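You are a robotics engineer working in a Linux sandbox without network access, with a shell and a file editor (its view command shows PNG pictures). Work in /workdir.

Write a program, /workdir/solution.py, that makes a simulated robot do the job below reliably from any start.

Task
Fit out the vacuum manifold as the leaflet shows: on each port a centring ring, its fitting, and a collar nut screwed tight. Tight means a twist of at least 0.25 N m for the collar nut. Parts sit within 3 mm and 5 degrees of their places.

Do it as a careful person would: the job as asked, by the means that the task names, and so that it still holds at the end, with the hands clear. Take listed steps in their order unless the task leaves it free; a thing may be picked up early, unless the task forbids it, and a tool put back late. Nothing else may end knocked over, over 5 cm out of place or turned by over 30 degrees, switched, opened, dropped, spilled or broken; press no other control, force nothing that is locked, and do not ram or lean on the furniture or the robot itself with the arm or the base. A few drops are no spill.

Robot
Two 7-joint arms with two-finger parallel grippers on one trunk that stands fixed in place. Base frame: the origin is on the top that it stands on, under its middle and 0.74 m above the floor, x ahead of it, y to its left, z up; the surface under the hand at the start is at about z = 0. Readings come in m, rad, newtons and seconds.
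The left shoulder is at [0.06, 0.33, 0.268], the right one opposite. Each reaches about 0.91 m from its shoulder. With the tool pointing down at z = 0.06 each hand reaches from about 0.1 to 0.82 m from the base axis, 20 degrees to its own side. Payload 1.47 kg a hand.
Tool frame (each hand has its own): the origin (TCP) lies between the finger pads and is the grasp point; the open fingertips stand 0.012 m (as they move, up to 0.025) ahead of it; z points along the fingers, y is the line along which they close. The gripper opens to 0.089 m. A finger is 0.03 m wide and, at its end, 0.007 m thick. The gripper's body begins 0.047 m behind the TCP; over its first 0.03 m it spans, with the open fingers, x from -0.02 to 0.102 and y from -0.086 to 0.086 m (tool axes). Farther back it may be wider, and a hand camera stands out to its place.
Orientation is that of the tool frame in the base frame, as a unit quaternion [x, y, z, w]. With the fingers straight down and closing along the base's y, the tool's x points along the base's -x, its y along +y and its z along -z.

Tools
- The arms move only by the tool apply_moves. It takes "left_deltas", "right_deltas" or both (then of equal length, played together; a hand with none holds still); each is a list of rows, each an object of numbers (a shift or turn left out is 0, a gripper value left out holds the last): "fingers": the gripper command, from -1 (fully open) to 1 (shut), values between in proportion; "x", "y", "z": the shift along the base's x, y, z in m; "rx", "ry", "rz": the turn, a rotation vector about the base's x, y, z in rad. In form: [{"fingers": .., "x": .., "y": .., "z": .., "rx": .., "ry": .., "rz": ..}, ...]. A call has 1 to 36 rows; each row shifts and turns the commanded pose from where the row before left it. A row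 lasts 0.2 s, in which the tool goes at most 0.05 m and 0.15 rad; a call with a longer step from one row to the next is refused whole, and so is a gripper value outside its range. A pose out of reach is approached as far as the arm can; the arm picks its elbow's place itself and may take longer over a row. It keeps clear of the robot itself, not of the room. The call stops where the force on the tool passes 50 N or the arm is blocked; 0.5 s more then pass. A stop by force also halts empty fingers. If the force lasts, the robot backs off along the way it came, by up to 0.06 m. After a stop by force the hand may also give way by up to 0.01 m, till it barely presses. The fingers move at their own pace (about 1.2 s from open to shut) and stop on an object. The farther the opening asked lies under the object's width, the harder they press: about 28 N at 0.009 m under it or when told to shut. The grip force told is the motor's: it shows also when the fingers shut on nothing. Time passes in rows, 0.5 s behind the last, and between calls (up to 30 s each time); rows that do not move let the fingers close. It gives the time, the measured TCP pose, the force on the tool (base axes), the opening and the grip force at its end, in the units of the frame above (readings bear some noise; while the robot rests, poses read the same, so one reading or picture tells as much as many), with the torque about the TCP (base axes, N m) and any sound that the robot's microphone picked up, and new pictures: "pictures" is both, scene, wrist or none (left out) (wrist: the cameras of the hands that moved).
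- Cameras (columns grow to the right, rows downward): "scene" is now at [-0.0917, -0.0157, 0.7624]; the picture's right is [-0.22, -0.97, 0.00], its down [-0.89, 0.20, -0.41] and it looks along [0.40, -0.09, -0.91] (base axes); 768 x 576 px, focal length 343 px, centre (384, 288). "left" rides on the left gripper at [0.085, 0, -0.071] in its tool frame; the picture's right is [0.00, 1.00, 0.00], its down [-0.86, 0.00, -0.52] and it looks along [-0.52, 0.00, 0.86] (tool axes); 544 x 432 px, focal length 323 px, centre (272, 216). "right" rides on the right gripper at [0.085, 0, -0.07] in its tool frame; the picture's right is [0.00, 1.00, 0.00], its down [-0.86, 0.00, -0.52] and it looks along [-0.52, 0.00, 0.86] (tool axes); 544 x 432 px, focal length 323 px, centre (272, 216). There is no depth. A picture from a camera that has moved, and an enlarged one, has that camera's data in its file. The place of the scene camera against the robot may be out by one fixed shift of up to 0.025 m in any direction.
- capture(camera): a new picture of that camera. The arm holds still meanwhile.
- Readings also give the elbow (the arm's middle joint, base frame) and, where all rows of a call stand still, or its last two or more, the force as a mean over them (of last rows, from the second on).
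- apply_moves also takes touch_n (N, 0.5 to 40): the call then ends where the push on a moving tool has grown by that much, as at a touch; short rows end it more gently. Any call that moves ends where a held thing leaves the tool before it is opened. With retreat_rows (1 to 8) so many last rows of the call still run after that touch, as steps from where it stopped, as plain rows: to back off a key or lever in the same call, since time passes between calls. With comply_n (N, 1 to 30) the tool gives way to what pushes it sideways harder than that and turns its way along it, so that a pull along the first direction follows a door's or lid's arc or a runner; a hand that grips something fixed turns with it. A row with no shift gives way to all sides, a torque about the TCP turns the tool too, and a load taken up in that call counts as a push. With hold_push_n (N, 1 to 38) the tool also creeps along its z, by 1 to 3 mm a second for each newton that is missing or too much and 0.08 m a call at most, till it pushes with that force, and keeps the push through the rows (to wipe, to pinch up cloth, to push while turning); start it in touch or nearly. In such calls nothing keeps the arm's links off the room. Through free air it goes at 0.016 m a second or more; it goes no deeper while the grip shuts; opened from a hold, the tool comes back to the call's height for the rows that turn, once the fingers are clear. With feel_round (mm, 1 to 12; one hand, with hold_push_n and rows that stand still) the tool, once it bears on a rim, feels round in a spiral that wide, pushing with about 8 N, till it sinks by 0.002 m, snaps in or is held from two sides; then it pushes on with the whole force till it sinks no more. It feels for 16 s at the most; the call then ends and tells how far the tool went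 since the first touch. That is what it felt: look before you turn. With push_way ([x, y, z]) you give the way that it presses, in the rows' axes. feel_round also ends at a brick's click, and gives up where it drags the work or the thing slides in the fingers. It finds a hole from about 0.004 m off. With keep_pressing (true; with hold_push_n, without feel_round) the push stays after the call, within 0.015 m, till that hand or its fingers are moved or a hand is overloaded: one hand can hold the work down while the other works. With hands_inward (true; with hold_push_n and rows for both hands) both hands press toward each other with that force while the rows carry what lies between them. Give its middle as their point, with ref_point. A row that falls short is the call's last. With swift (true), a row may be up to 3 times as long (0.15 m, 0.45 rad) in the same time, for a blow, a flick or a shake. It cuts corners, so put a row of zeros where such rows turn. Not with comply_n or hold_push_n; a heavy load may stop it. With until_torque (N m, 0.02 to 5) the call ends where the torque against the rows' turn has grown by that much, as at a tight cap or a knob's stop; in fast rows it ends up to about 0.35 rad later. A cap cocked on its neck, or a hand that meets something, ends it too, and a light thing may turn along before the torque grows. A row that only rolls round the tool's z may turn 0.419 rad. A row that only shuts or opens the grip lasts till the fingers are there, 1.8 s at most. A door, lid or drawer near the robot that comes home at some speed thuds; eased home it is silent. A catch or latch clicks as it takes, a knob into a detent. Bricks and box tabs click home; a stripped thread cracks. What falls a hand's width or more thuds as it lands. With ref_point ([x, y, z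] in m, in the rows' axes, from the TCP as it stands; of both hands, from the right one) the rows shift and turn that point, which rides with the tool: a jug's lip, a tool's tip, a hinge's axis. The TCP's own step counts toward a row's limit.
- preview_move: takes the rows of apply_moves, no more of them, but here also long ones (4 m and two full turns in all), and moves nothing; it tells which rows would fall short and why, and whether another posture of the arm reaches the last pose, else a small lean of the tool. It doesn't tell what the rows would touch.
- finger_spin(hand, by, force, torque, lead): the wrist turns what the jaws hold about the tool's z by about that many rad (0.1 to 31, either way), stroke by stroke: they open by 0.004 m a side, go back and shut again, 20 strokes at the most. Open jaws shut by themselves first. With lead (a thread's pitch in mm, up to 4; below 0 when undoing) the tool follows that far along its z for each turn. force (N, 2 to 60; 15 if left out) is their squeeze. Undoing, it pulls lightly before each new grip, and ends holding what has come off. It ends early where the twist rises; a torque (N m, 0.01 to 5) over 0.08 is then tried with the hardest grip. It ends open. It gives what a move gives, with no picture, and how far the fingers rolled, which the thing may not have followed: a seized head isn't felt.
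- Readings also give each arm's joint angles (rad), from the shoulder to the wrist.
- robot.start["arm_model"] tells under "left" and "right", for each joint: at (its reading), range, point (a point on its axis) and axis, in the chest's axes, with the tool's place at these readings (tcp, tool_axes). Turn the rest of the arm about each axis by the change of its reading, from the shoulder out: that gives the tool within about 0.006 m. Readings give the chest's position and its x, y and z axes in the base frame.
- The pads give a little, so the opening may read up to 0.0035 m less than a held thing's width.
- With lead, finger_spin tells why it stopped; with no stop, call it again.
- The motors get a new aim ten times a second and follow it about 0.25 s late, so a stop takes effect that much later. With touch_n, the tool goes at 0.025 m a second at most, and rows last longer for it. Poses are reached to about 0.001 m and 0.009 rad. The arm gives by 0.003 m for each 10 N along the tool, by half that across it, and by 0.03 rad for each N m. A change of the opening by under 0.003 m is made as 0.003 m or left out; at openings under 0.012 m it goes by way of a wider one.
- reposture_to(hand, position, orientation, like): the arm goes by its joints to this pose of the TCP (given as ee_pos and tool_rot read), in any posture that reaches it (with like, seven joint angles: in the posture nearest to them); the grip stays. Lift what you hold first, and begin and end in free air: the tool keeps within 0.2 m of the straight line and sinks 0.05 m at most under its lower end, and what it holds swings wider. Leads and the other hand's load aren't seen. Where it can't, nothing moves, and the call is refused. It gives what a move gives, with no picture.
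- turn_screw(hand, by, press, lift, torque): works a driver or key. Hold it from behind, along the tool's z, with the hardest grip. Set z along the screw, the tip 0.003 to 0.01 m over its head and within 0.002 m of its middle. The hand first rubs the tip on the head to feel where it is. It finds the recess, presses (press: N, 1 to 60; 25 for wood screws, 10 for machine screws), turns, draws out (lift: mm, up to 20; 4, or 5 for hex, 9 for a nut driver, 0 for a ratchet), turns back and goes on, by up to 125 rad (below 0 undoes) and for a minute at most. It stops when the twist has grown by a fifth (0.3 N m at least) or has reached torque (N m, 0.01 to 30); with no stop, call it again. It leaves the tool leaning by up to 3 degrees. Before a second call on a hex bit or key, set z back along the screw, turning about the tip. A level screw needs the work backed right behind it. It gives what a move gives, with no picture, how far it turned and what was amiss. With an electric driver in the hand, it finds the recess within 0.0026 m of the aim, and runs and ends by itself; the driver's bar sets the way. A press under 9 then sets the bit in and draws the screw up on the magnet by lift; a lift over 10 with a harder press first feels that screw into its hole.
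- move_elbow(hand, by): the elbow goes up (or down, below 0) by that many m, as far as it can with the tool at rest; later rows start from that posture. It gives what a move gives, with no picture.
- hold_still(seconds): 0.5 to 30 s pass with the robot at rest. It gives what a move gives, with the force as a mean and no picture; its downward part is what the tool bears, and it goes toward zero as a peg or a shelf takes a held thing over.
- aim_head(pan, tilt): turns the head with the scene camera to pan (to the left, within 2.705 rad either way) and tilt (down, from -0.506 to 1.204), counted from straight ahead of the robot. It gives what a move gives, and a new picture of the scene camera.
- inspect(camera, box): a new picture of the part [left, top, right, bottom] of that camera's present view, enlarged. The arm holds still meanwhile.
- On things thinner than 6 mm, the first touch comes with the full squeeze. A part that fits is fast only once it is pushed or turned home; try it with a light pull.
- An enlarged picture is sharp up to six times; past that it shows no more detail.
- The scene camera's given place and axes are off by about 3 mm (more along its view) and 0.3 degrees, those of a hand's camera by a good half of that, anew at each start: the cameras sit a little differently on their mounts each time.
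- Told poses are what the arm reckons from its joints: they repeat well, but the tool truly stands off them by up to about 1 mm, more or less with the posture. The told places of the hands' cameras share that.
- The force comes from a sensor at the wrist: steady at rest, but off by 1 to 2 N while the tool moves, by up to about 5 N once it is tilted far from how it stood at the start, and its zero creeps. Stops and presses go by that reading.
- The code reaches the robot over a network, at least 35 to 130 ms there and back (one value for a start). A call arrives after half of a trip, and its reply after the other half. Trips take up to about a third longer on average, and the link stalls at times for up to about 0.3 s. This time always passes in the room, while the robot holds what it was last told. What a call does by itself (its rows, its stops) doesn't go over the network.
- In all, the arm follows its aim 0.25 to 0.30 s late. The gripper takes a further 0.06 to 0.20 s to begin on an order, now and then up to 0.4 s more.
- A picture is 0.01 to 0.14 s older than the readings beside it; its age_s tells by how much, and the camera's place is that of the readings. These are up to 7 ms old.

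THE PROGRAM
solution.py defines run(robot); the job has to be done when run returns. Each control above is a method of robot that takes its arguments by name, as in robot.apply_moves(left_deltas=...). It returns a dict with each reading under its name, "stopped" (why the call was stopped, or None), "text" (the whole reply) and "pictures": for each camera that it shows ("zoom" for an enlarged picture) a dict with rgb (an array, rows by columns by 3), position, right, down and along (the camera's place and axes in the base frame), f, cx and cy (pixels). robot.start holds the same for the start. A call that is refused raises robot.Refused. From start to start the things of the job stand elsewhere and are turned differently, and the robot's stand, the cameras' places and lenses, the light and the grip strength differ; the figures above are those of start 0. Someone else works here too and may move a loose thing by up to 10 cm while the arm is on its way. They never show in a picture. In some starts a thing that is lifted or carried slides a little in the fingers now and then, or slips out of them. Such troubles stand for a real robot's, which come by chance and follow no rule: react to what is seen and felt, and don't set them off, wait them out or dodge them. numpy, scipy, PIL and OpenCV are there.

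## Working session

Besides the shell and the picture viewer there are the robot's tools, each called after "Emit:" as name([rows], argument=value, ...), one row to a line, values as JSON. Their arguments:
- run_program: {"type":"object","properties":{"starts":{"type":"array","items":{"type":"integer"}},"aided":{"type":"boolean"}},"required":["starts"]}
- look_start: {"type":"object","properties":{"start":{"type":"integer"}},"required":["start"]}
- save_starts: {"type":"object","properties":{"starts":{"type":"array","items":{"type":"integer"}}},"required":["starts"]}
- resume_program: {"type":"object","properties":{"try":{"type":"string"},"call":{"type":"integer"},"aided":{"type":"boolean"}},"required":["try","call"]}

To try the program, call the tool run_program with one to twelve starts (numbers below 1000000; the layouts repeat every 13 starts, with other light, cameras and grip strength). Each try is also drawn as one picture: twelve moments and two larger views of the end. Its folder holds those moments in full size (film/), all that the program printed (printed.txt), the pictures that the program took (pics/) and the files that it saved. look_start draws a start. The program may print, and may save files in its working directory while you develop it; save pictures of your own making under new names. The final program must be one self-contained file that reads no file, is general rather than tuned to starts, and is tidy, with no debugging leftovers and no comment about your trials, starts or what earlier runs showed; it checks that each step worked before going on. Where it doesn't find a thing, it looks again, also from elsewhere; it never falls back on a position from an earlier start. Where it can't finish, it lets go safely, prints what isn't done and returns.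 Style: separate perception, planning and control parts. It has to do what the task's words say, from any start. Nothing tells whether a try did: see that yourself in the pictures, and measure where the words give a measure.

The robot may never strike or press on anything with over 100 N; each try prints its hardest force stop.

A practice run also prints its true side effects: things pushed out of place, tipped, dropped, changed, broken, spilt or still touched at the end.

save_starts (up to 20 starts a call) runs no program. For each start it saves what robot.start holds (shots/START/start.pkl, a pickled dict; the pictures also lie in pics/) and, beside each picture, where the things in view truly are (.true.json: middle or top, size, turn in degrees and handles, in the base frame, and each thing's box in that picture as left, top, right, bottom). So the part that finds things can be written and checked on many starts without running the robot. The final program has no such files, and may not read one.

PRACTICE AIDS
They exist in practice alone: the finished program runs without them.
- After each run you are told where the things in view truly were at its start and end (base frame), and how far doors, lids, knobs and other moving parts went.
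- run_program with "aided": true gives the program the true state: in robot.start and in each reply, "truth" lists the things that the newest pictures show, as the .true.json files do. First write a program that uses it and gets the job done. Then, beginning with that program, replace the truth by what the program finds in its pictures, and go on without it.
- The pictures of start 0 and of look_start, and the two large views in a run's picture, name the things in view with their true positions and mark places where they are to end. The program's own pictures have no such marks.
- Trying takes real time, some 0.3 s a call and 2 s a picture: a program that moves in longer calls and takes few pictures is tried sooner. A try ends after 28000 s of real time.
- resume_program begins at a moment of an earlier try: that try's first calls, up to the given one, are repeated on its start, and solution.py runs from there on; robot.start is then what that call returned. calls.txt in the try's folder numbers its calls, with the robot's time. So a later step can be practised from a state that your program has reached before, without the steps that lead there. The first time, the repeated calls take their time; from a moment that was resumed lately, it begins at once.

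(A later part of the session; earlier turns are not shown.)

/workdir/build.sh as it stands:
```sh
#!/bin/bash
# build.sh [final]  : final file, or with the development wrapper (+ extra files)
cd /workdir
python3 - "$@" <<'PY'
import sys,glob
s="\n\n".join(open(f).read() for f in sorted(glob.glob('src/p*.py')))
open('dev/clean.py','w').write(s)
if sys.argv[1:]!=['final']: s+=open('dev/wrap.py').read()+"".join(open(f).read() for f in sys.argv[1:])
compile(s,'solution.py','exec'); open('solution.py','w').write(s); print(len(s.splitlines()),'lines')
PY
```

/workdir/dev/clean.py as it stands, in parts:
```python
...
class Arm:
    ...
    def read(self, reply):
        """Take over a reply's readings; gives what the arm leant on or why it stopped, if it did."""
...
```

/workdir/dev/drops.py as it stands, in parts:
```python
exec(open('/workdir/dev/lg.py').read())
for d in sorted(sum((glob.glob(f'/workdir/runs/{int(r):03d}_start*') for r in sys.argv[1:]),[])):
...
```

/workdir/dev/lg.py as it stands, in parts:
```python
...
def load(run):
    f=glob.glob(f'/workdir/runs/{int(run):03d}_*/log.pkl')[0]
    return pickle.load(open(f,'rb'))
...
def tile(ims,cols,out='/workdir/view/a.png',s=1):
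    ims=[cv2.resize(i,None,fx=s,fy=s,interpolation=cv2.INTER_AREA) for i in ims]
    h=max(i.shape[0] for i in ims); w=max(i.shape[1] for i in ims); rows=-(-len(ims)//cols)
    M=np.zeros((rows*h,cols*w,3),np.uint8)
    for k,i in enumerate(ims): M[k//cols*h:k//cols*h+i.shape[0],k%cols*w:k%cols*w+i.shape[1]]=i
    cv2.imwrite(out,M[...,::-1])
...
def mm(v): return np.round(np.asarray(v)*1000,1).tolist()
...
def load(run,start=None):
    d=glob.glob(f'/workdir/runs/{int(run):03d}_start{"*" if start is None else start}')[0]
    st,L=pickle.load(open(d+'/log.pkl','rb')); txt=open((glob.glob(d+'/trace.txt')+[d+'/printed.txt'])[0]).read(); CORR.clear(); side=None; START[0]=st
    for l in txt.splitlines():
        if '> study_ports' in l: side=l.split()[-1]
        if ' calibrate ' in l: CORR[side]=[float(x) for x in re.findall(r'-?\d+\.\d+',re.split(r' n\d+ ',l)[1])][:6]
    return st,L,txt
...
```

```bash
cd /workdir && sed -n 330,640p src/p1_perception.py; cat dev/wrap.py; cat dev/tr.sh; cat dev/ed.py; cat dev/lg.py
```

```text
    best = best_of([match_colours(view, shape, poses[0], blob, steps=[0.0005]), *likeliest[:6]])
    if best.support and abs(best.pose.axis[2]) < 0.8:
        turned = [best.pose.turned(turn(Z * yaw), best.middle) for yaw in (*np.arange(-3, 4) * 0.08, np.pi)]
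        best = best_of([match_colours(view, shape, pose) for pose in turned])
    return best


PLAUSIBLE, CERTAIN = 1.0, 1.5  # merits of a part in a whole picture and in an enlarged one


def find_parts(view, shape, poses):
    """All that looks like a part of this shape, in the attitude and at the height of one of the poses."""
    matches = [best_match(view, shape, poses, blob) for blob in blobs(view, shape.cue, (poses[0] @ shape.middle)[2])]
    return distinct(part for part in matches if part.merit > PLAUSIBLE)


def distinct(parts):
    """The best of each bunch of parts that claim the same room."""
    kept = []
    for part in sorted(parts, key=lambda part: -part.merit):
        if all(norm(part.middle - other.middle) > 0.03 for other in kept):
            kept.append(part)
    return kept


def find_held(view, tool, load, opening):
    """The load, in the tool frame, after any sliding or swinging between the fingers."""
    shape = load.shape
    roundness, squash = (opening / RING.width, 0.02) if shape is RING else (1, FIXED)
    hand = tool @ Pose(np.zeros(3), np.diag([1, roundness, 1]))

    def fitted(pose, slack):
        pose, support = fit_edges(view, shape, hand @ pose, slack, tool.R, 0.004, squash)
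        pose = tool.inverse() @ pose
        return Part(shape, Pose(pose.p, swing(Z, unit(pose.axis))), support=support)

    moved = Part(shape, load.pose, support=0.0)
    for pitch, slide in sorted(grid(np.arange(-3, 4) * 0.15, (0, 0.005, 0.01)), key=lambda way: norm(way / (30, 1))):
        guess = load.pose.turned(turn(Y * pitch), load.pose @ shape.waist).shifted(Z * slide)
        moved = max(moved, fitted(guess, (0.004, 0.003, 0.002, 0.002, 0.1, FIXED)), key=lambda part: part.support)
        if moved.support > 0.8:
            break
    if abs(moved.middle[2] - load.middle[2]) > 0.0018 or angle_between(moved.pose.axis, load.pose.axis) > 0.035:
        return moved
    start = load.pose.shifted(level(moved.middle - load.middle))
    return fitted(start, (0.004, 0.003, FIXED, FIXED, FIXED, FIXED))


def lettering(word, width, height):
    """The word in dark capitals of this size on a pale ground."""
    sheet = np.zeros((120, 480), np.uint8)
    cv2.putText(sheet, word, (10, 100), cv2.FONT_HERSHEY_SIMPLEX, 3, 255, 10)
    left, top, wide, high = cv2.boundingRect(sheet)
    ink = cv2.resize(sheet[top:top + high, left:left + wide], (width, height), interpolation=cv2.INTER_AREA)
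    return cv2.GaussianBlur(255 - np.pad(ink, 3).astype(np.float32), (0, 0), 1)


class Manifold:
    """The manifold, with its origin under the middle port and y along the row of ports."""

    def __init__(self, pose):
        self.pose = pose
        self.stacks = [[PORT] for _ in FITTINGS]
        self.label_scores = np.zeros((len(FITTINGS), len(FITTINGS)))

    @classmethod
    def among(cls, ports):
        """The manifold, if three of the things that look like ports stand in a row as its ports do."""
        places = sorted((level(port.middle) for port in ports), key=lambda place: -place[1])
        for first, middle, last in itertools.permutations(places, 3):
            if abs(norm(first - last) - 2 * PORT_SPACING) < 0.01 and norm(first + last - 2 * middle) < 0.015:
                return cls(Pose((first + last) / 2, turn(Z * (bearing(first - last) - np.pi / 2))))
        return None

    def layers(self, port):
        """All that belongs on this port, from the bottom up."""
        return [PORT, RING, FITTINGS[self.names[port]], NUT]

    def missing(self):
        """The ports and shapes of the parts that are not yet home, in the leaflet's order."""
        return [(port, self.layers(port)[layer]) for layer in (1, 2, 3)
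                for port, stack in enumerate(self.stacks) if layer >= len(stack)]

    def home(self, port, shape):
        """The part as it sits on this port when it is home."""
        return Part(shape, Pose(self.pose @ np.array([0, (1 - port) * PORT_SPACING, SEAT[shape]])))

    def stack(self, port):
        return [self.home(port, shape) for shape in self.stacks[port]]

    def body(self):
        """Blocks for the plate, the labels and saddles on it, the tube and its end flanges."""
        plate = [Block(self.pose, height, half_sides=(half, 0.131)) for height, half in ((0.009, 0.036), (0.015, 0.031), (0.03, 0.025))]
        tube = [Block(self.pose @ Pose(np.array([0, start, TUBE_HEIGHT]), swing(Z, Y)), length, radius)
                for start, length, radius in ((-0.131, 0.01, 0.028), (-0.121, 0.242, 0.02), (0.121, 0.01, 0.028))]
        return plate + tube

    def towers(self, finished=False):
        """Blocks round the ports and all that stands or is to stand on them, which is slim above the nuts."""
        blocks = []
        for port in PORTS:
            stack = self.layers(port) if finished else self.stacks[port]
            foot = Pose(level(self.home(port, PORT).middle) + Z * TUBE_HEIGHT)
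            top, radius = max(SEAT[shape] + shape.height for shape in stack), max(shape.radius for shape in stack)
            blocks += [Block(foot, min(top, SEAT[NUT] + NUT.height) - TUBE_HEIGHT, radius),
                       Block(foot, top - TUBE_HEIGHT, SENSOR.width / 2)]
        return blocks

    def port_under(self, part):
        """The port on which the part lies, if any."""
        for port in PORTS:
            if part.middle[2] > PORT_TOP and norm(level(part.middle - self.home(port, PORT).middle)) < 0.025:
                return port
        return None

    def past_fitting(self, view, port):
        """The view without the body of this port's fitting, which hides some of its nut."""
        fitting = self.home(port, self.layers(port)[2])
        return view.without([fitting.pose @ (fitting.shape.hull * (0.75, 0.75, 0.8) + Z * 0.011)])

    def match(self, view, port, shape):
        """What the view shows of such a part, upright on this port."""
        return best_match(view, shape, [self.home(port, shape).pose])

    def uppermost(self, view, port):
        """The part that lies on top on this port, however it lies; for the glare there, its edges count most."""
        matches = []
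        for shape in self.layers(port)[:len(self.stacks[port]) + 1]:
            home = self.home(port, shape)
            perched = [home.pose.turned(swing(Z, axis), home.middle).shifted(Z * 0.005) for axis in (Z, *leaning(0.2, 6))]
            for poses in ([home.pose], perched):
                matches.append(best_match(self.past_fitting(view, port) if shape is NUT else view, shape, poses,
                                          refine=match_freely))
        return max(matches, key=lambda part: part.support + 0.2 * part.likeness - 0.3 * part.tilt)

    def read_labels(self, view):
        """Rate each name against each of the sloping labels on the camera's side."""
        side = np.sign((self.pose.inverse() @ view.camera.pose.p)[0])
        down, right = np.array([0.75 * side, 0, -0.66]), side * Y
        rows, columns = np.arange(-0.016, 0.016, 0.0005), np.arange(-0.03, 0.03, 0.0005)
        for port, scores in enumerate(self.label_scores):
            points = grid(rows, columns) @ [down, right] + (0.03 * side, (1 - port) * PORT_SPACING, 0.014)
            pixels = view.camera.project(self.pose @ points).reshape(len(rows), -1, 2)
            label = cv2.remap(view.rgb.mean(2), pixels.astype(np.float32), None, cv2.INTER_CUBIC)
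            for k, word in enumerate(FITTINGS):
                for width, height in itertools.product(range(80, 94, 2), (16, 19, 22)):
                    fit = cv2.matchTemplate(label, lettering(word, width, height), cv2.TM_CCOEFF_NORMED)
                    scores[k] = max(scores[k], fit.max())

    @property
    def names(self):
        """The ports' names by their labels, or None while these are not legible."""
        order = max(itertools.permutations(PORTS), key=lambda order: self.label_scores[PORTS, order].sum())
        return [list(FITTINGS)[k] for k in order] if self.label_scores[PORTS, order].mean() > 0.55 else None


class Eye:
    """A hand camera: makes views of its pictures and learns how it truly sits on its mount."""

    MOUNT_SLACK = np.array([0.0015, 0.0015, 0.002, 0.003, 0.003, 0.003])

    def __init__(self):
        self.correction = Pose(np.zeros(3))
        self.calibrated = False
        self.benches = dict.fromkeys(("lit", "shaded"), np.array([4.5, -0.3, 0.03]))

    def view(self, picture, tool, opening, enlarged=False):
        axes = Rotation.from_matrix(np.c_[picture["right"], picture["down"], picture["along"]])
        camera = Camera(Pose(np.array(picture["position"]), axes.as_matrix()) @ self.correction, picture["f"],
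                        np.array([picture["cx"], picture["cy"]]) - 0.5, picture["rgb"].shape[:2])
        light = "lit" if camera.pose.p[2] > 0.2 else "shaded"
        if not enlarged and (bench := bench_colour(picture["rgb"])) is not None:
            self.benches[light] = bench
        return View(picture["rgb"], camera, self.benches[light], camera.past_fingers(tool, opening))

    def calibrate(self, sightings, frame):
        """Fit the mount to sightings, each a camera pose, a landmark and where that seemed to be.

        The landmarks are given in a level frame that is roughly known; gives it as it then is.
        """
        told = [pose @ self.correction.inverse() for pose, _, _ in sightings]
        sights = [pose.inverse() @ seen for pose, _, seen in sightings]
        marks = np.array([mark for _, mark, _ in sightings])

        def mount_and_frame(x):
            slip = x[:6] * self.MOUNT_SLACK
            return Pose(slip[:3], turn(slip[3:])), frame @ Pose(level(x[6:]) / 1000, turn(Z * x[6:] / 100))

        def misfit(x):
            correction, placed = mount_and_frame(x)
            eyes = np.array([pose @ correction.p for pose in told])
            rays = np.array([pose @ correction @ sight for pose, sight in zip(told, sights)]) - eyes
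            points = eyes + rays * ((marks - eyes) / rays[:, 2:])[:, 2:]
            return np.r_[(points - placed @ marks)[:, :2].ravel() / 0.0004, x[:6]]

        self.correction, placed = mount_and_frame(least_squares(misfit, np.zeros(9), loss="soft_l1", f_scale=2).x)
        self.calibrated = True
        return placed


class BenchMap:
    """For each cell of the bench, how tall an unknown thing there could be and how well it was searched."""

    CELL, TALLEST = 0.01, 0.28
    CORNER, SIZE = np.array([-0.3, -1.2, 0.0]), (130, 240)

    def __init__(self):
        self.cells = (self.CORNER + self.CELL * grid(*map(np.arange, self.SIZE), [0])).reshape(*self.SIZE, 3)
        self.ceiling = np.full(self.SIZE, self.TALLEST)
        self.unsearched = np.ones(self.SIZE)
        for block in ROBOT_STAND:
            self.ceiling[block.distance(self.cells + Z * block.pose.p[2]) < 0.02] = 0

    def at(self, layer, points):
        return look_up(layer, (points - self.CORNER)[..., 1::-1] / self.CELL)

    def carve(self, view, known):
        """Lower the ceiling to every line of sight that reaches the bare bench."""
        bare = ndimage.binary_erosion(view.bare_bench(known), iterations=2)
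        for height in np.arange(0, self.TALLEST, 0.02):
            if height < view.camera.pose.p[2] - 0.08:
                free = look_up(bare, view.camera.project(self.cells + Z * height))
                self.ceiling[free] = np.minimum(self.ceiling[free], height)
        searched = self.in_sight(view.camera, view.open, self.cells)
        empty = look_up(bare, view.camera.project(self.cells))
        self.unsearched[searched] *= np.where(empty, 0.05, 0.5)[searched]

    @staticmethod
    def in_sight(camera, open_pixels, cells):
        """Whether a part on each cell would show whole, and large enough to be known."""
        return (look_up(open_pixels, camera.project(cells)) & look_up(open_pixels, camera.project(cells + Z * 0.05))
                & (norm(cells - camera.pose.p) < min(0.56, 1.6 * camera.pose.p[2])))


class Scene:
    """All that is known of the bench: the manifold, the loose parts and the free room.

    `astray` holds, for each shape of which a part went missing, where that was last known to be.
    """

    def __init__(self):
        self.manifold, self.ports, self.loose, self.map, self.astray = None, [], [], BenchMap(), {}

    def parts(self, shape):
        return [part for part in self.loose if part.shape is shape]

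    def blocks(self):
        """The known things on the bench."""
        fixed = self.manifold.body() + self.manifold.towers() if self.manifold else []
        return fixed + [part.block for part in self.loose]

    def forget(self, part):
        self.loose = [known for known in self.loose if known is not part]

    def lose(self, part):
        """Note that the part may now lie anywhere, and any way up."""
        self.forget(part)
        self.map.unsearched[:] = 1
        self.astray[part.shape] = part.middle

    def attitudes(self, shape):
        return [resting(shape, Z)] + (fallen_poses(shape) if shape in self.astray else [])

    def observe(self, view, magnify):
        """Bring all up to date from a view; `magnify` gives an enlarged view of some points."""
        if not self.manifold:
            self.ports = distinct(self.ports + find_parts(view, PORT, [Pose(Z * SEAT[PORT])]))
            self.manifold = Manifold.among(self.ports)
        bench = view.without([block.hull for block in self.manifold.towers()] if self.manifold else [])
        for part in [part for part in self.loose if self.has_gone(bench, part)]:
            self.lose(part)
        for part in distinct(part for shape in LOOSE_SHAPES for part in find_parts(bench, shape, self.attitudes(shape))):
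            if bench.shows(part.hull).mean() > 0.7:
                self.note(part, magnify)
        self.map.carve(view, [block.hull for block in self.blocks()])

    def hides(self, part, eye):
        """Whether other things stand between the eye and the part."""
        sights = np.linspace(eye, part.hull, 25)
        others = [block for block in self.blocks() + ROBOT_STAND if block.pose is not part.pose]
        return np.any([block.distance(sights) < 0 for block in others], (0, 1)).mean() > 0.15

    def has_gone(self, view, part):
        eye = view.camera.pose.p
        if not view.shows(part.hull).all() or norm(part.middle - eye) > 0.3 or self.hides(part, eye):
            return False
        return Template(view.camera, part.shape, part.pose, False).likeness(view, np.zeros((1, 3)))[0] < 0.15

    def note(self, part, magnify):
        """Move a known part to where it now shows, or take up a new one after a closer look."""
        for known in self.parts(part.shape):
            if norm(known.middle - part.middle) < 0.01 and angle_between(known.pose.axis, part.pose.axis) < 0.3:
                known.pose = known.pose.shifted(level(part.middle - known.middle))
                return
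        view = magnify(part.hull)
        blob = view.camera.project(Template(view.camera, part.shape, part.pose, False).anchor)
        upright = best_match(view, part.shape, [resting(part.shape, Z)], blob)
        part = best_match(view, part.shape, [part.pose, *self.attitudes(part.shape)], blob)
        if part.tilt < 0.1:
            part = upright
        rivals = [known for known in self.loose if norm(known.middle - part.middle) < 0.03]
        if part.merit > max([CERTAIN] + [rival.merit for rival in rivals if rival.shape is not part.shape]):
            self.loose = [known for known in self.loose if known not in rivals] + [part]


# ---------------- development wrapper (not part of the final file)
import pickle, time, traceback
_LOG = []; _T = [0.0]; _TRUTH = {}; _TXT = []
import builtins
def print(*a):
    s = " ".join(map(str, a)); _TXT.append(s)
    if not s.startswith(("[", " ")): builtins.print(s.replace("Trying again: ", "~").replace("stopped in row ", "")[:48] if "Traceback" not in s else s[-900:])
def _mm(v): return np.round(np.asarray(v) * 1000, 1).tolist()
def _fmt(a):
    if isinstance(a, Part): return f"<{a.shape.name.split()[-1]} {_mm(a.pose.p)} ax{np.round(a.pose.axis, 3).tolist()} l{a.likeness:.2f} s{a.support:.2f}>"
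    if isinstance(a, Shape): return a.name.split()[-1]
    if isinstance(a, Arm): return a.side
    if isinstance(a, Goal): return f"<goal {a.arm.side} {_mm(a.pose.p)} st{np.round(a.arm.reach.stance(a.pose), 2).tolist()} c{a.cost:.2f}>"
    if isinstance(a, Pose): return f"<pose {_mm(a.p)}>"
    if isinstance(a, (bool, np.bool_, int, str)) or a is None: return str(a)
    if isinstance(a, float): return f"{a:.4f}"
    if isinstance(a, (list, tuple)) and len(a) < 5: return "[" + ",".join(map(_fmt, a)) + "]"
    return "."
def _trace(owner, name, before=False, extra=None):
    f = globals().get(name) if owner is None else getattr(owner, name, None)
    if f is None: return
    def g(*a, **k):
        args = " ".join(s for s in map(_fmt, a) if s != ".")
        if before: print(f"[{_T[0]:.0f} #{len(_LOG)}] > {name} {args}")
        t = time.process_time(); r = f(*a, **k); t = time.process_time() - t
        if not before: print(f"[{_T[0]:.0f} #{len(_LOG)}]    {name} {args} -> {_fmt(r)} {extra(*a) if extra else ''}" + (f" cpu{t:.1f}" if t > 2 else ""))
        return r
    if owner is None: globals()[name] = g
    else: setattr(owner, name, g)
def _st(arm): return f"tcp{_mm(arm.tool.p)} F{arm.force.tolist()} op{arm.opening} sq{arm.squeeze}" + (f" held{_fmt(arm.held)}" if arm.load else "")
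for _n in ("pick_up", "set_down", "put_on", "turn_nut", "study_ports", "back_off", "finish", "lose"): _trace(Job, _n, True)
_trace(Job, "approach"); _trace(Job, "line_up"); _trace(Job, "lower_onto", extra=lambda j, *a: _st(j.arm))
_trace(Job, "confirm")
_trace(Arm, "grip", extra=lambda a, *b: _st(a)); _trace(Arm, "spin", extra=lambda a, *b: _st(a))
_trace(None, "find_held"); _trace(Manifold, "uppermost", extra=lambda m, v, p: f"home{_mm(m.home(p, PORT).middle[:2])}")
_trace(Eye, "calibrate", extra=lambda e, s, f: f"n{len(s)} {_mm(e.correction.p)} {_mm(rotation_vector(e.correction.R))}")
_SEEN = set()
def _news(job, *a):
    now = set(job.scene.loose); s = " ".join(["+" + _fmt(p) for p in now - _SEEN] + ["-" + _fmt(p.shape) for p in _SEEN - now])
    _SEEN.clear(); _SEEN.update(now); return s
_trace(Job, "look", extra=_news)
class _Proxy:
    def __init__(s, robot): s._r = robot; s.Refused = robot.Refused; s.start = {k: v for k, v in robot.start.items() if k != "truth"}
    def __getattr__(s, name):
        def call(**k):
            try: r = getattr(s._r, name)(**k)
            except s.Refused as e:
                print("   REFUSED", name, e); _LOG.append((name, k, str(e))); raise
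            keep = dict(r)
            if r.get("pictures"): keep["pictures"] = {c: {**p, "rgb": cv2.imencode(".png", p["rgb"])[1]} for c, p in r["pictures"].items()}
            if name != "preview_move": keep["text"] = r["text"][-400:]
            _LOG.append((name, k, keep)); _T[0] = r.get("time_s", _T[0])
            if r.get("stopped") and "as was asked" not in r["stopped"]: print(f"[{_T[0]:.0f} #{len(_LOG)}]    STOP", name, r["stopped"])
            for key in r:
                if "sound" in key or "heard" in key or key in ("fingers rolled", "strokes"): print(f"[{_T[0]:.0f} #{len(_LOG)}]      {key}: {r[key]}")
            if name == "preview_move" and "every row" not in r["text"]: print("      PREVIEW", r["text"][:230].replace("\n", " "))
            return {a: b for a, b in r.items() if a != "truth"}
        return call
_run = run
def run(robot):
    proxy = _Proxy(robot); t = time.time()
    if len(proxy.start.get("pictures") or {}) < 2: proxy.start["pictures"] = {c: robot.capture(camera=c)["pictures"][c] for c in ("left", "right")}
    try: _run(proxy)
    except Exception: print(traceback.format_exc())
    finally:
        print(f"sim {_T[0]} real {time.time() - t:.0f} cpu {time.process_time():.0f} calls {len(_LOG)} pics {sum(n in ('capture', 'inspect') for n, _, _ in _LOG)}")
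        pickle.dump((proxy.start, _LOG), open("log.pkl", "wb")); open("trace.txt", "w").write("\n".join(_TXT))
#!/bin/bash
# tr.sh RUN START FROM TO : compact trace
python3 - "$@" <<'PY'
import sys,re,glob
run,s,a,b=map(int,sys.argv[1:5]); skip=sys.argv[5:] or ['confirm']
n=0; last=None; k=0
for l in open(f'/workdir/runs/{run:03d}_start{s}/trace.txt').read().splitlines():
    m=re.match(r'\[\d+ #(\d+)\]\s*',l)
    if m: n=int(m.group(1)); l=f"{n} "+l[m.end():]
    if not a<=n<=b or any(x in l for x in skip+['back_off','fingers rolled','strokes:']) or l.rstrip().endswith('look  -> .') or ('STOP' in l and 'left the tool' in l): continue
    if 'PREVIEW' in l: l='  P '+l.split()[1]+' '+re.sub(r'.*\(row \d+: ([^;]*).*',r'\1',l)
    l=re.sub(r'(?<=[\[ ])(-?\d{2,})\.\d(?=[,\]])',r'\1',l).replace('-0.0,','0.0,').replace(' ax[0.0, 0.0, 1.0]','').replace(' l1.00 s1.00','').replace(', ',',').replace('Trying again: ','~').replace('approach  -> <goal','go').replace('; the commanded pose is now the measured one','')
    l=re.sub(r'(\.\d\d)\d(?=[,\]])',r'\1',l)
    if l==last: k+=1; continue
    if k: print('   x',k+1)
    k=0; last=l; print(l[:170])
PY
class Ed:
    def __init__(s,f): s.f='/workdir/src/'+f; s.s=open(s.f).read()
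    def rep(s,a,b):
        assert s.s.count(a)==1,(s.s.count(a),a); s.s=s.s.replace(a,b); s.save()
    def between(s,a,b,new):
        assert s.s.count(a)==1,(s.s.count(a),a); i=s.s.index(a); j=s.s.index(b,i+1) if b else len(s.s); s.s=s.s[:i]+new+s.s[j:]; s.save()
    def save(s): open(s.f,'w').write(s.s)
G,P,N,C,J=(Ed(f) for f in('p0_geometry.py','p1_perception.py','p2_planning.py','p3_control.py','p4_job.py'))
import sys,json,pickle,time,glob
sys.path.insert(0,'/workdir/dev'); from clean import *; import clean as S
def load(run):
    f=glob.glob(f'/workdir/runs/{int(run):03d}_*/log.pkl')[0]
    return pickle.load(open(f,'rb'))
def state(L,n):
    for k in range(n-1,-1,-1):
        if isinstance(L[k][2],dict) and 'left_ee_pos' in L[k][2]: return L[k][2]
    return START[0]
START=[None]
def toolof(st,c): return Pose(np.array(st[c+'_ee_pos']),Rotation.from_quat(st[c+'_tool_rot']).as_matrix())
def pic(L,n):
    name,k,r=L[n-1]; p=dict(next(iter(r['pictures'].values()))); p['rgb']=cv2.imdecode(p['rgb'],1); return p
def getview(L,n,corr=None):
    """view of call number n (1-based); gives view, tool, opening"""
    name,k,r=L[n-1]; c=k['camera']; st=state(L,n); eye=Eye()
    if corr is not None: eye.correction=Pose(np.array(corr[:3])/1000,turn(np.array(corr[3:])/1000))
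    hi=lambda j: next(iter(L[j-1][2]['pictures'].values()))['position'][2]>0.2
    for j in range(n,0,-1):
        if L[j-1][0]=='capture' and L[j-1][1]['camera']==c and hi(j)==hi(n):
            b=bench_colour(pic(L,j)['rgb'])
            if b is not None: eye.benches=dict(lit=b,shaded=b); break
    return eye.view(pic(L,n),toolof(st,c),st[c+'_opening'],True),toolof(st,c),st[c+'_opening']
def draw(v,parts=(),txt='',gamma=.7,mask=True):
    im=(255*(v.rgb/255.)**gamma); 
    if mask: im[~v.open]=im[~v.open]*0.75+(0,20,0)
    im=im.astype(np.uint8)
    for part,col in zip(parts,[(255,0,0),(0,255,0),(0,255,255),(255,0,255)]*5):
        for q in traced(v,part.shape,part.pose)[1]: cv2.circle(im,(int(round(q[0])),int(round(q[1]))),1 if v.camera.f>500 else 0,col,-1)
    cv2.putText(im,txt,(2,14),0,0.5,(255,255,0)); return im
def tile(ims,cols,out='/workdir/view/a.png',s=1):
    ims=[cv2.resize(i,None,fx=s,fy=s,interpolation=cv2.INTER_AREA) for i in ims]
    h=max(i.shape[0] for i in ims); w=max(i.shape[1] for i in ims); rows=-(-len(ims)//cols)
    M=np.zeros((rows*h,cols*w,3),np.uint8)
    for k,i in enumerate(ims): M[k//cols*h:k//cols*h+i.shape[0],k%cols*w:k%cols*w+i.shape[1]]=i
    cv2.imwrite(out,M[...,::-1])
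def truth(L,n,name=None,near=None,r=0.05):
    return [(t['name'],t['centre'],t['tilt']) for t in L[n-1][2].get('truth',[]) if (name is None or name in t['name']) and (near is None or norm(level(np.array(t['centre'])-near))<r)]
def mm(v): return np.round(np.asarray(v)*1000,1).tolist()
def fmt(a): return f"<{a.shape.name.split()[-1]} {mm(a.pose.p)} ax{np.round(a.pose.axis, 3).tolist()} l{a.likeness:.2f} s{a.support:.2f}>"
import re
def load(run,start=None):
    d=glob.glob(f'/workdir/runs/{int(run):03d}_start{"*" if start is None else start}')[0]
    st,L=pickle.load(open(d+'/log.pkl','rb')); txt=open((glob.glob(d+'/trace.txt')+[d+'/printed.txt'])[0]).read(); CORR.clear(); side=None; START[0]=st
    for l in txt.splitlines():
        if '> study_ports' in l: side=l.split()[-1]
        if ' calibrate ' in l: CORR[side]=[float(x) for x in re.findall(r'-?\d+\.\d+',re.split(r' n\d+ ',l)[1])][:6]
    return st,L,txt
CORR={}
_gv=getview
def getview(L,n): return _gv(L,n,CORR.get(L[n-1][1]['camera']))
def lines(txt,key): return [(int(re.search(r'#(\d+)',l).group(1)),l) for l in txt.splitlines() if key in l and '#' in l]
SH={s.name.split()[-1]:s for s in (*LOOSE_SHAPES,PORT)}
def parts_in(l): return [Part(SH[m[0]],Pose(np.array(eval(m[1]))/1000,swing(Z,unit(np.array(eval(m[2])))))) for m in re.findall(r'<(\w+) (\[[^\]]*\]) ax(\[[^\]]*\])',l)]
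def show(L,a,b,side):
    for n in range(a,b+1):
        name,k,r=L[n-1]
        if name=='preview_move': continue
        rows=k.get(side+'_deltas',[])
        print(n,name,len(rows),mm([sum(x.get(c,0) for x in rows) for c in 'xyz']),{a:b for a,b in k.items() if 'deltas' not in a and a!='box'},r.get('time_s'),r.get(side+'_ee_pos'),r.get(side+'_ft_force'),r.get(side+'_opening'),(r['stopped'] or '')[:75],[(t['name'][-6:],t['centre'],t['tilt']) for t in r.get('truth',[]) if t['centre'][2]>0.07 and t['name'] in [s.name for s in LOOSE_SHAPES] and norm(level(np.array(t['centre'])-state(L,n)[side+'_ee_pos']))<0.03])
```

```bash
cd /workdir && bash build.sh final && grep -c INJECT solution.py; cp solution.py dev/final_v1.py
```

```text
1749 lines
0
```

Emit:
run_program(starts=[100,101,102])

```text
start 100: the program ran to its end; ended at 861 s after 398 calls; force stops 0; side effects: none; picture: runs/026_start100/film.png
truly, at the start (base frame, m): centring ring middle [0.297, 0.067, 0.007], turned 179.0 degrees; vent plug middle [0.373, -0.06, 0.024], turned -174.0 degrees; centring ring middle [0.082, -0.026, 0.007], turned 63.0 degrees; vacuum sensor middle [0.429, 0.208, 0.026], turned 170.0 degrees; centring ring middle [0.134, -0.179, 0.007], turned 50.0 degrees; hose nozzle middle [0.275, 0.167, 0.024], turned 53.0 degrees; collar nut middle [0.331, -0.156, 0.013], turned 71.0 degrees; collar nut middle [0.257, -0.318, 0.013], turned 80.0 degrees; collar nut middle [0.171, -0.045, 0.013], turned -20.0 degrees; leaflet middle [0.549, -0.068, 0.133], turned -90.0 degrees; stirrer gland middle [0.262, -0.469, 0.077], turned -90.0 degrees; stem thermometer middle [0.2, -0.469, 0.049], turned -90.0 degrees; paddle stirrer middle [0.475, -0.565,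 0.09], turned -90.0 degrees; gland cap middle [0.3, -0.58, 0.007], turned -90.0 degrees; scrap tray middle [0.29, 0.287, 0.018], turned -90.0 degrees
truly, at the end (base frame, m): vent plug middle [0.261, -0.018, 0.106], turned -101.0 degrees; centring ring middle [0.26, -0.198, 0.079], turned 24.0 degrees; vacuum sensor middle [0.26, -0.108, 0.108], turned 159.0 degrees; hose nozzle middle [0.261, -0.198, 0.106], turned 24.0 degrees; collar nut middle [0.26, -0.198, 0.08], turned 120.0 degrees; collar nut middle [0.26, -0.108, 0.08], turned 71.0 degrees; collar nut middle [0.26, -0.018, 0.08], turned -90.0 degrees; hand nut middle [0.26, 0.518, 0.084], turned -90.0 degrees; stirrer gland middle [0.262, -0.469, 0.077], turned -90.0 degrees; stem thermometer middle [0.2, -0.469, 0.049], turned -90.0 degrees; pump cover middle [0.26, 0.472, 0.077], turned -90.0 degrees; hand nut middle [0.26, 0.426, 0.084], turned -90.0 degrees; bearing plate middle [0.26, 0.472, 0.061], turned -90.0 degrees; wear plate middle [0.26, 0.472, 0.052], turned -90.0 degrees; thermometer pocket middle [0.138, -0.469, 0.05], turned -90.0 degrees; glass kettle middle [0.303, -0.725, 0.07], turned -90.0 degrees
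Trying again: stopped in row 4 (right hand): the held thing left the tool; the commanded pose is now the measured one.
The manifold is fitted out.

start 101: the program ran to its end; ended at 691 s after 290 calls; force stops 0; side effects: none; picture: runs/026_start101/film.png
truly, at the start (base frame, m): centring ring middle [0.22, 0.18, 0.007], turned -8.0 degrees; vent plug middle [0.292, 0.12, 0.024], turned -82.0 degrees; centring ring middle [0.355, 0.013, 0.007], turned 112.0 degrees; vacuum sensor middle [0.152, 0.115, 0.026], turned -34.0 degrees; centring ring middle [0.138, 0.054, 0.007], turned -97.0 degrees; hose nozzle middle [0.164, -0.016, 0.024], turned -62.0 degrees; collar nut middle [0.361, -0.073, 0.013], turned -9.0 degrees; collar nut middle [0.379, -0.182, 0.013], turned 166.0 degrees; collar nut middle [0.132, -0.167, 0.013], turned 17.0 degrees; leaflet middle [0.566, -0.134, 0.133], turned -85.0 degrees; scrap tray middle [0.29, 0.287, 0.018], turned -90.0 degrees; hand nut middle [0.26, 0.426, 0.084], turned -90.0 degrees; pump cover middle [0.26, 0.472, 0.077], turned -90.0 degrees; bearing plate middle [0.26, 0.472, 0.061], turned -90.0 degrees; stirrer gland middle [0.262, -0.469, 0.077], turned -90.0 degrees; wear plate middle [0.26, 0.472, 0.052], turned -90.0 degrees
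truly, at the end (base frame, m): vent plug middle [0.26, -0.018, 0.106], turned -101.0 degrees; vacuum sensor middle [0.261, -0.108, 0.108], turned -33.0 degrees; hose nozzle middle [0.26, -0.199, 0.106], turned -63.0 degrees; collar nut middle [0.26, -0.108, 0.08], turned -39.0 degrees; collar nut middle [0.26, -0.018, 0.08], turned 164.0 degrees; collar nut middle [0.26, -0.198, 0.08], turned 39.0 degrees; hand nut middle [0.26, 0.518, 0.084], turned -90.0 degrees; stirrer gland middle [0.262, -0.469, 0.077], turned -90.0 degrees; stem thermometer middle [0.2, -0.469, 0.049], turned -90.0 degrees; pump cover middle [0.26, 0.472, 0.077], turned -90.0 degrees; hand nut middle [0.26, 0.426, 0.084], turned -90.0 degrees; bearing plate middle [0.26, 0.472, 0.061], turned -90.0 degrees; wear plate middle [0.26, 0.472, 0.052], turned -90.0 degrees; thermometer pocket middle [0.138, -0.469, 0.05], turned -90.0 degrees; glass kettle middle [0.303, -0.725, 0.07], turned -90.0 degrees; gland cap middle [0.3, -0.58, 0.007], turned -90.0 degrees
The manifold is fitted out.

start 102: the program ran to its end; ended at 906 s after 342 calls; force stops 0; side effects: none; picture: runs/026_start102/film.png
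truly, at the start (base frame, m): centring ring middle [0.399, -0.063, 0.007], turned -87.0 degrees; vent plug middle [0.166, 0.112, 0.024], turned 148.0 degrees; centring ring middle [0.392, 0.019, 0.007], turned 65.0 degrees; vacuum sensor middle [0.191, 0.183, 0.026], turned 127.0 degrees; centring ring middle [0.47, 0.171, 0.007], turned 52.0 degrees; hose nozzle middle [0.153, -0.039, 0.024], turned 149.0 degrees; collar nut middle [0.212, -0.32, 0.013], turned 175.0 degrees; collar nut middle [0.365, -0.298, 0.013], turned -16.0 degrees; collar nut middle [0.342, -0.161, 0.013], turned -153.0 degrees; leaflet middle [0.579, -0.106, 0.133], turned -91.0 degrees; scrap tray middle [0.29, 0.287, 0.018], turned -90.0 degrees; stirrer gland middle [0.262, -0.469, 0.077], turned -90.0 degrees; stem thermometer middle [0.2, -0.469, 0.049], turned -90.0 degrees; hand nut middle [0.26, 0.426, 0.084], turned -90.0 degrees; leaflet middle [0.539, 0.472, 0.133], turned -90.0 degrees; paddle stirrer middle [0.475, -0.565, 0.09], turned -90.0 degrees
truly, at the end (base frame, m): vent plug middle [0.26, -0.017, 0.106], turned 148.0 degrees; vacuum sensor middle [0.261, -0.108, 0.108], turned 97.0 degrees; hose nozzle middle [0.261, -0.198, 0.106], turned 96.0 degrees; collar nut middle [0.26, -0.198, 0.08], turned -133.0 degrees; collar nut middle [0.26, -0.018, 0.08], turned -49.0 degrees; collar nut middle [0.26, -0.108, 0.08], turned 151.0 degrees; hand nut middle [0.26, 0.518, 0.084], turned -90.0 degrees; stirrer gland middle [0.262, -0.469, 0.077], turned -90.0 degrees; stem thermometer middle [0.2, -0.469, 0.049], turned -90.0 degrees; pump cover middle [0.26, 0.472, 0.077], turned -90.0 degrees; hand nut middle [0.26, 0.426, 0.084], turned -90.0 degrees; bearing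 plate middle [0.26, 0.472, 0.061], turned -90.0 degrees; wear plate middle [0.26, 0.472, 0.052], turned -90.0 degrees; thermometer pocket middle [0.138, -0.469, 0.05], turned -90.0 degrees; glass kettle middle [0.303, -0.725, 0.07], turned -90.0 degrees; gland cap middle [0.3, -0.58, 0.007], turned -90.0 degrees
Trying again: the centring ring is no longer where it was.
Trying again: the hand met something on its way.
Trying again: the hand met something on its way down.
Trying again: the hand met something on its way down.
Trying again: the hand met something on its way down.
Trying again: the hand met something on its way down.
Trying again: the hand met something on its way down.
The manifold is fitted out.
```

```bash
cd /workdir && ls runs/026_start102 && head -5 runs/026_start102/calls.txt && grep -n -i "touch\|stop" runs/026_start102/calls.txt | head -20; ls runs/026_start102/pics | wc -l; sed -n 100,175p runs/026_start102/calls.txt | cut -c1-150
```

```text
calls.txt
film
film.png
pics
printed.txt
solution.py
1 0.1 s capture
2 1.2 s inspect
3 1.6 s inspect
4 1.9 s inspect
5 2.5 s capture
168
100 160.0 s move_elbow
101 160.7 s preview_move
102 161.3 s preview_move
103 169.8 s apply_moves
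104 172.3 s apply_moves
105 188.4 s apply_moves
106 188.5 s capture
107 190.2 s apply_moves
108 193.6 s apply_moves
109 193.7 s capture
110 195.4 s apply_moves
111 195.5 s capture
112 198.1 s preview_move
113 202.4 s apply_moves
114 202.5 s capture
115 205.2 s inspect
116 205.5 s inspect
117 206.0 s inspect
118 206.5 s inspect
119 206.9 s inspect
120 207.3 s inspect
121 212.7 s preview_move
122 218.6 s apply_moves
123 219.3 s preview_move
124 224.0 s apply_moves
125 230.9 s apply_moves
126 231.2 s capture
127 238.9 s preview_move
128 244.8 s apply_moves
129 252.1 s apply_moves
130 252.2 s capture
131 253.7 s apply_moves
132 256.6 s apply_moves
133 258.1 s apply_moves
134 258.2 s capture
135 266.0 s move_elbow
136 267.4 s preview_move
137 274.5 s apply_moves
138 283.5 s apply_moves
139 283.7 s capture
140 285.2 s apply_moves
141 287.1 s apply_moves
142 288.4 s apply_moves
143 288.5 s capture
144 296.1 s preview_move
145 302.4 s apply_moves
146 311.4 s apply_moves
147 311.5 s capture
148 313.0 s apply_moves
149 314.9 s apply_moves
150 316.1 s apply_moves
151 316.3 s capture
152 323.6 s preview_move
153 326.9 s apply_moves
154 327.0 s capture
155 328.4 s apply_moves
156 331.3 s apply_moves
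157 332.8 s apply_moves
158 332.9 s capture
159 339.4 s preview_move
160 341.7 s apply_moves
161 341.8 s capture
162 343.3 s apply_moves
163 346.8 s apply_moves
164 348.5 s apply_moves
165 348.6 s capture
166 355.8 s preview_move
167 362.0 s apply_moves
168 371.1 s apply_moves
169 371.2 s capture
170 372.7 s apply_moves
171 376.1 s apply_moves
172 376.2 s capture
173 377.6 s apply_moves
174 378.7 s hold_still
175 380.3 s apply_moves
```

View /workdir/runs/026_start102/film.png

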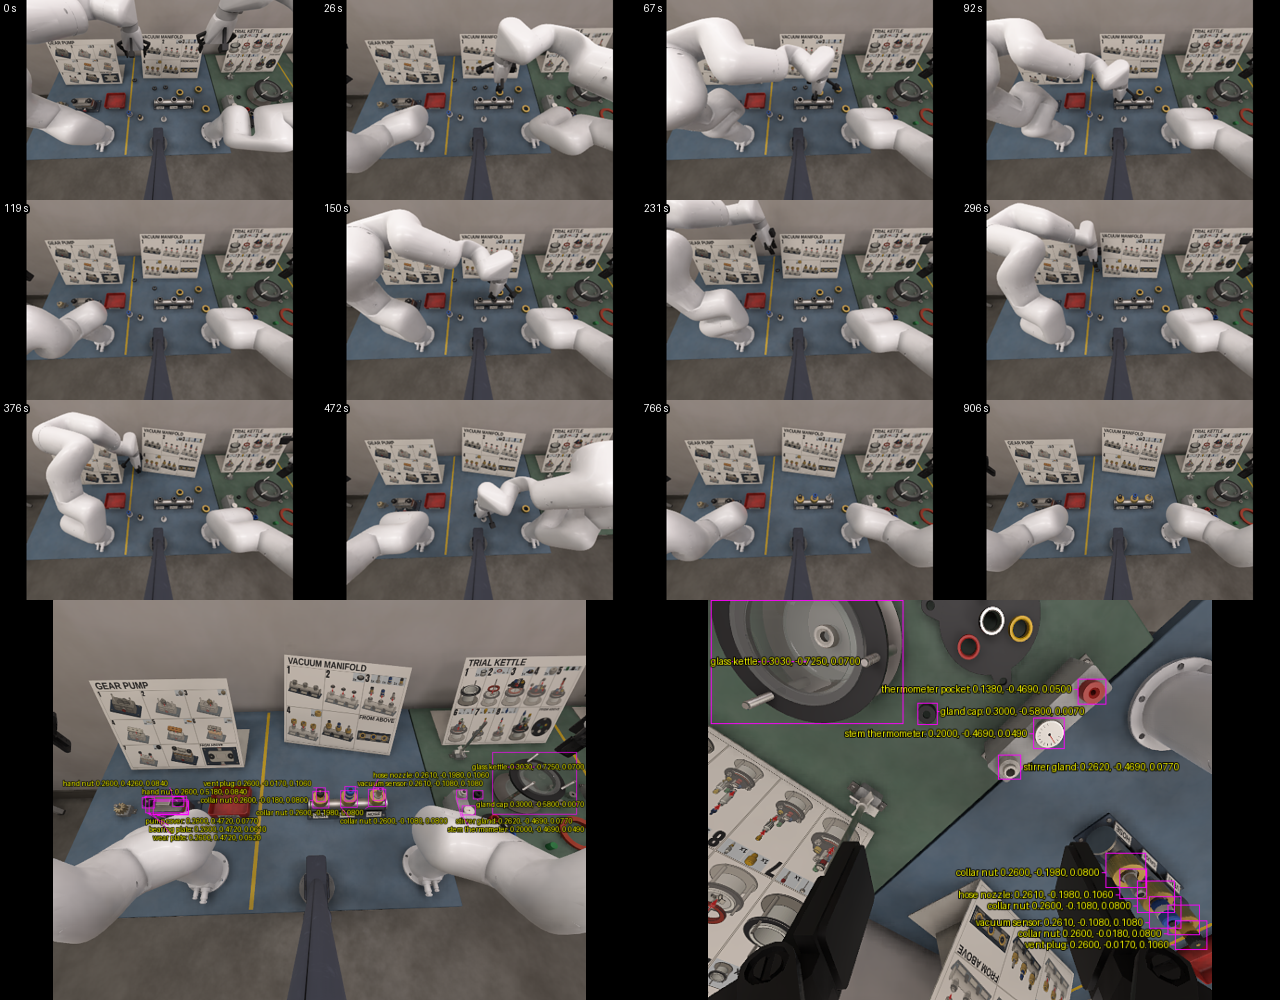

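```bash
cd /workdir && ls runs/026_start102/pics | tr '\n' ' ' | sed 's/[0-9]*_[a-z]*.json//g'; ls runs/026_start102/film
```

```text
 000_left.png  000_right.png  000_scene.png  001_left.png  002_zoom.png  003_zoom.png  004_zoom.png  005_right.png  006_zoom.png  007_zoom.png  015_right.png  016_zoom.png  017_zoom.png  018_zoom.png  019_zoom.png  023_right.png  027_right.png  028_zoom.png  033_right.png  038_right.png  047_left.png  052_left.png  056_left.png  059_left.png  063_left.png  067_left.png  075_zoom.png  089_zoom.png  099_left.png  102_left.png  109_zoom.png  119_zoom.png  131_right.png  134_right.png  136_right.png  140_right.png  141_zoom.png  142_zoom.png  143_zoom.png  144_zoom.png  145_zoom.png  146_zoom.png  154_left.png  159_left.png  164_left.png  170_left.png  174_left.png  179_left.png  184_left.png  187_left.png  192_left.png  195_left.png  199_left.png  204_left.png  208_left.png  214_zoom.png  226_zoom.png  229_left.png  232_left.png  239_zoom.png  244_zoom.png  251_right.png  254_right.png  261_zoom.png  266_zoom.png  270_right.png  273_right.png  279_zoom.png  286_zoom.png  290_right.png  293_right.png  299_zoom.png  305_zoom.png  313_zoom.png  317_right.png  320_right.png  326_zoom.png  334_zoom.png  348_zoom.png  358_left.png  361_left.png  368_zoom.png  376_zoom.png  388_zoom.png 00_0s.png
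01_26s.png
02_67s.png
03_92s.png
04_119s.png
05_150s.png
06_231s.png
07_296s.png
08_376s.png
09_472s.png
10_766s.png
11_906s.png
```

```bash
cd /workdir && cat > /tmp/a.py <<'E'
exec(open('/workdir/dev/lg.py').read())
ims=[]
for n in ['140_right','154_left','159_left','164_left','170_left','174_left','179_left','184_left','187_left','192_left','195_left','204_left']:
    d='/workdir/runs/026_start102/pics/'+n
    im=cv2.imread(d+'.png')[...,::-1].copy(); j=json.load(open(d+'.json'))
    cv2.putText(im,n+str(mm(j['position'])),(2,20),0,0.7,(255,255,0),2); ims.append(im)
tile(ims,4,s=0.62)
E
python3 /tmp/a.py
```

```text
(no output)
```

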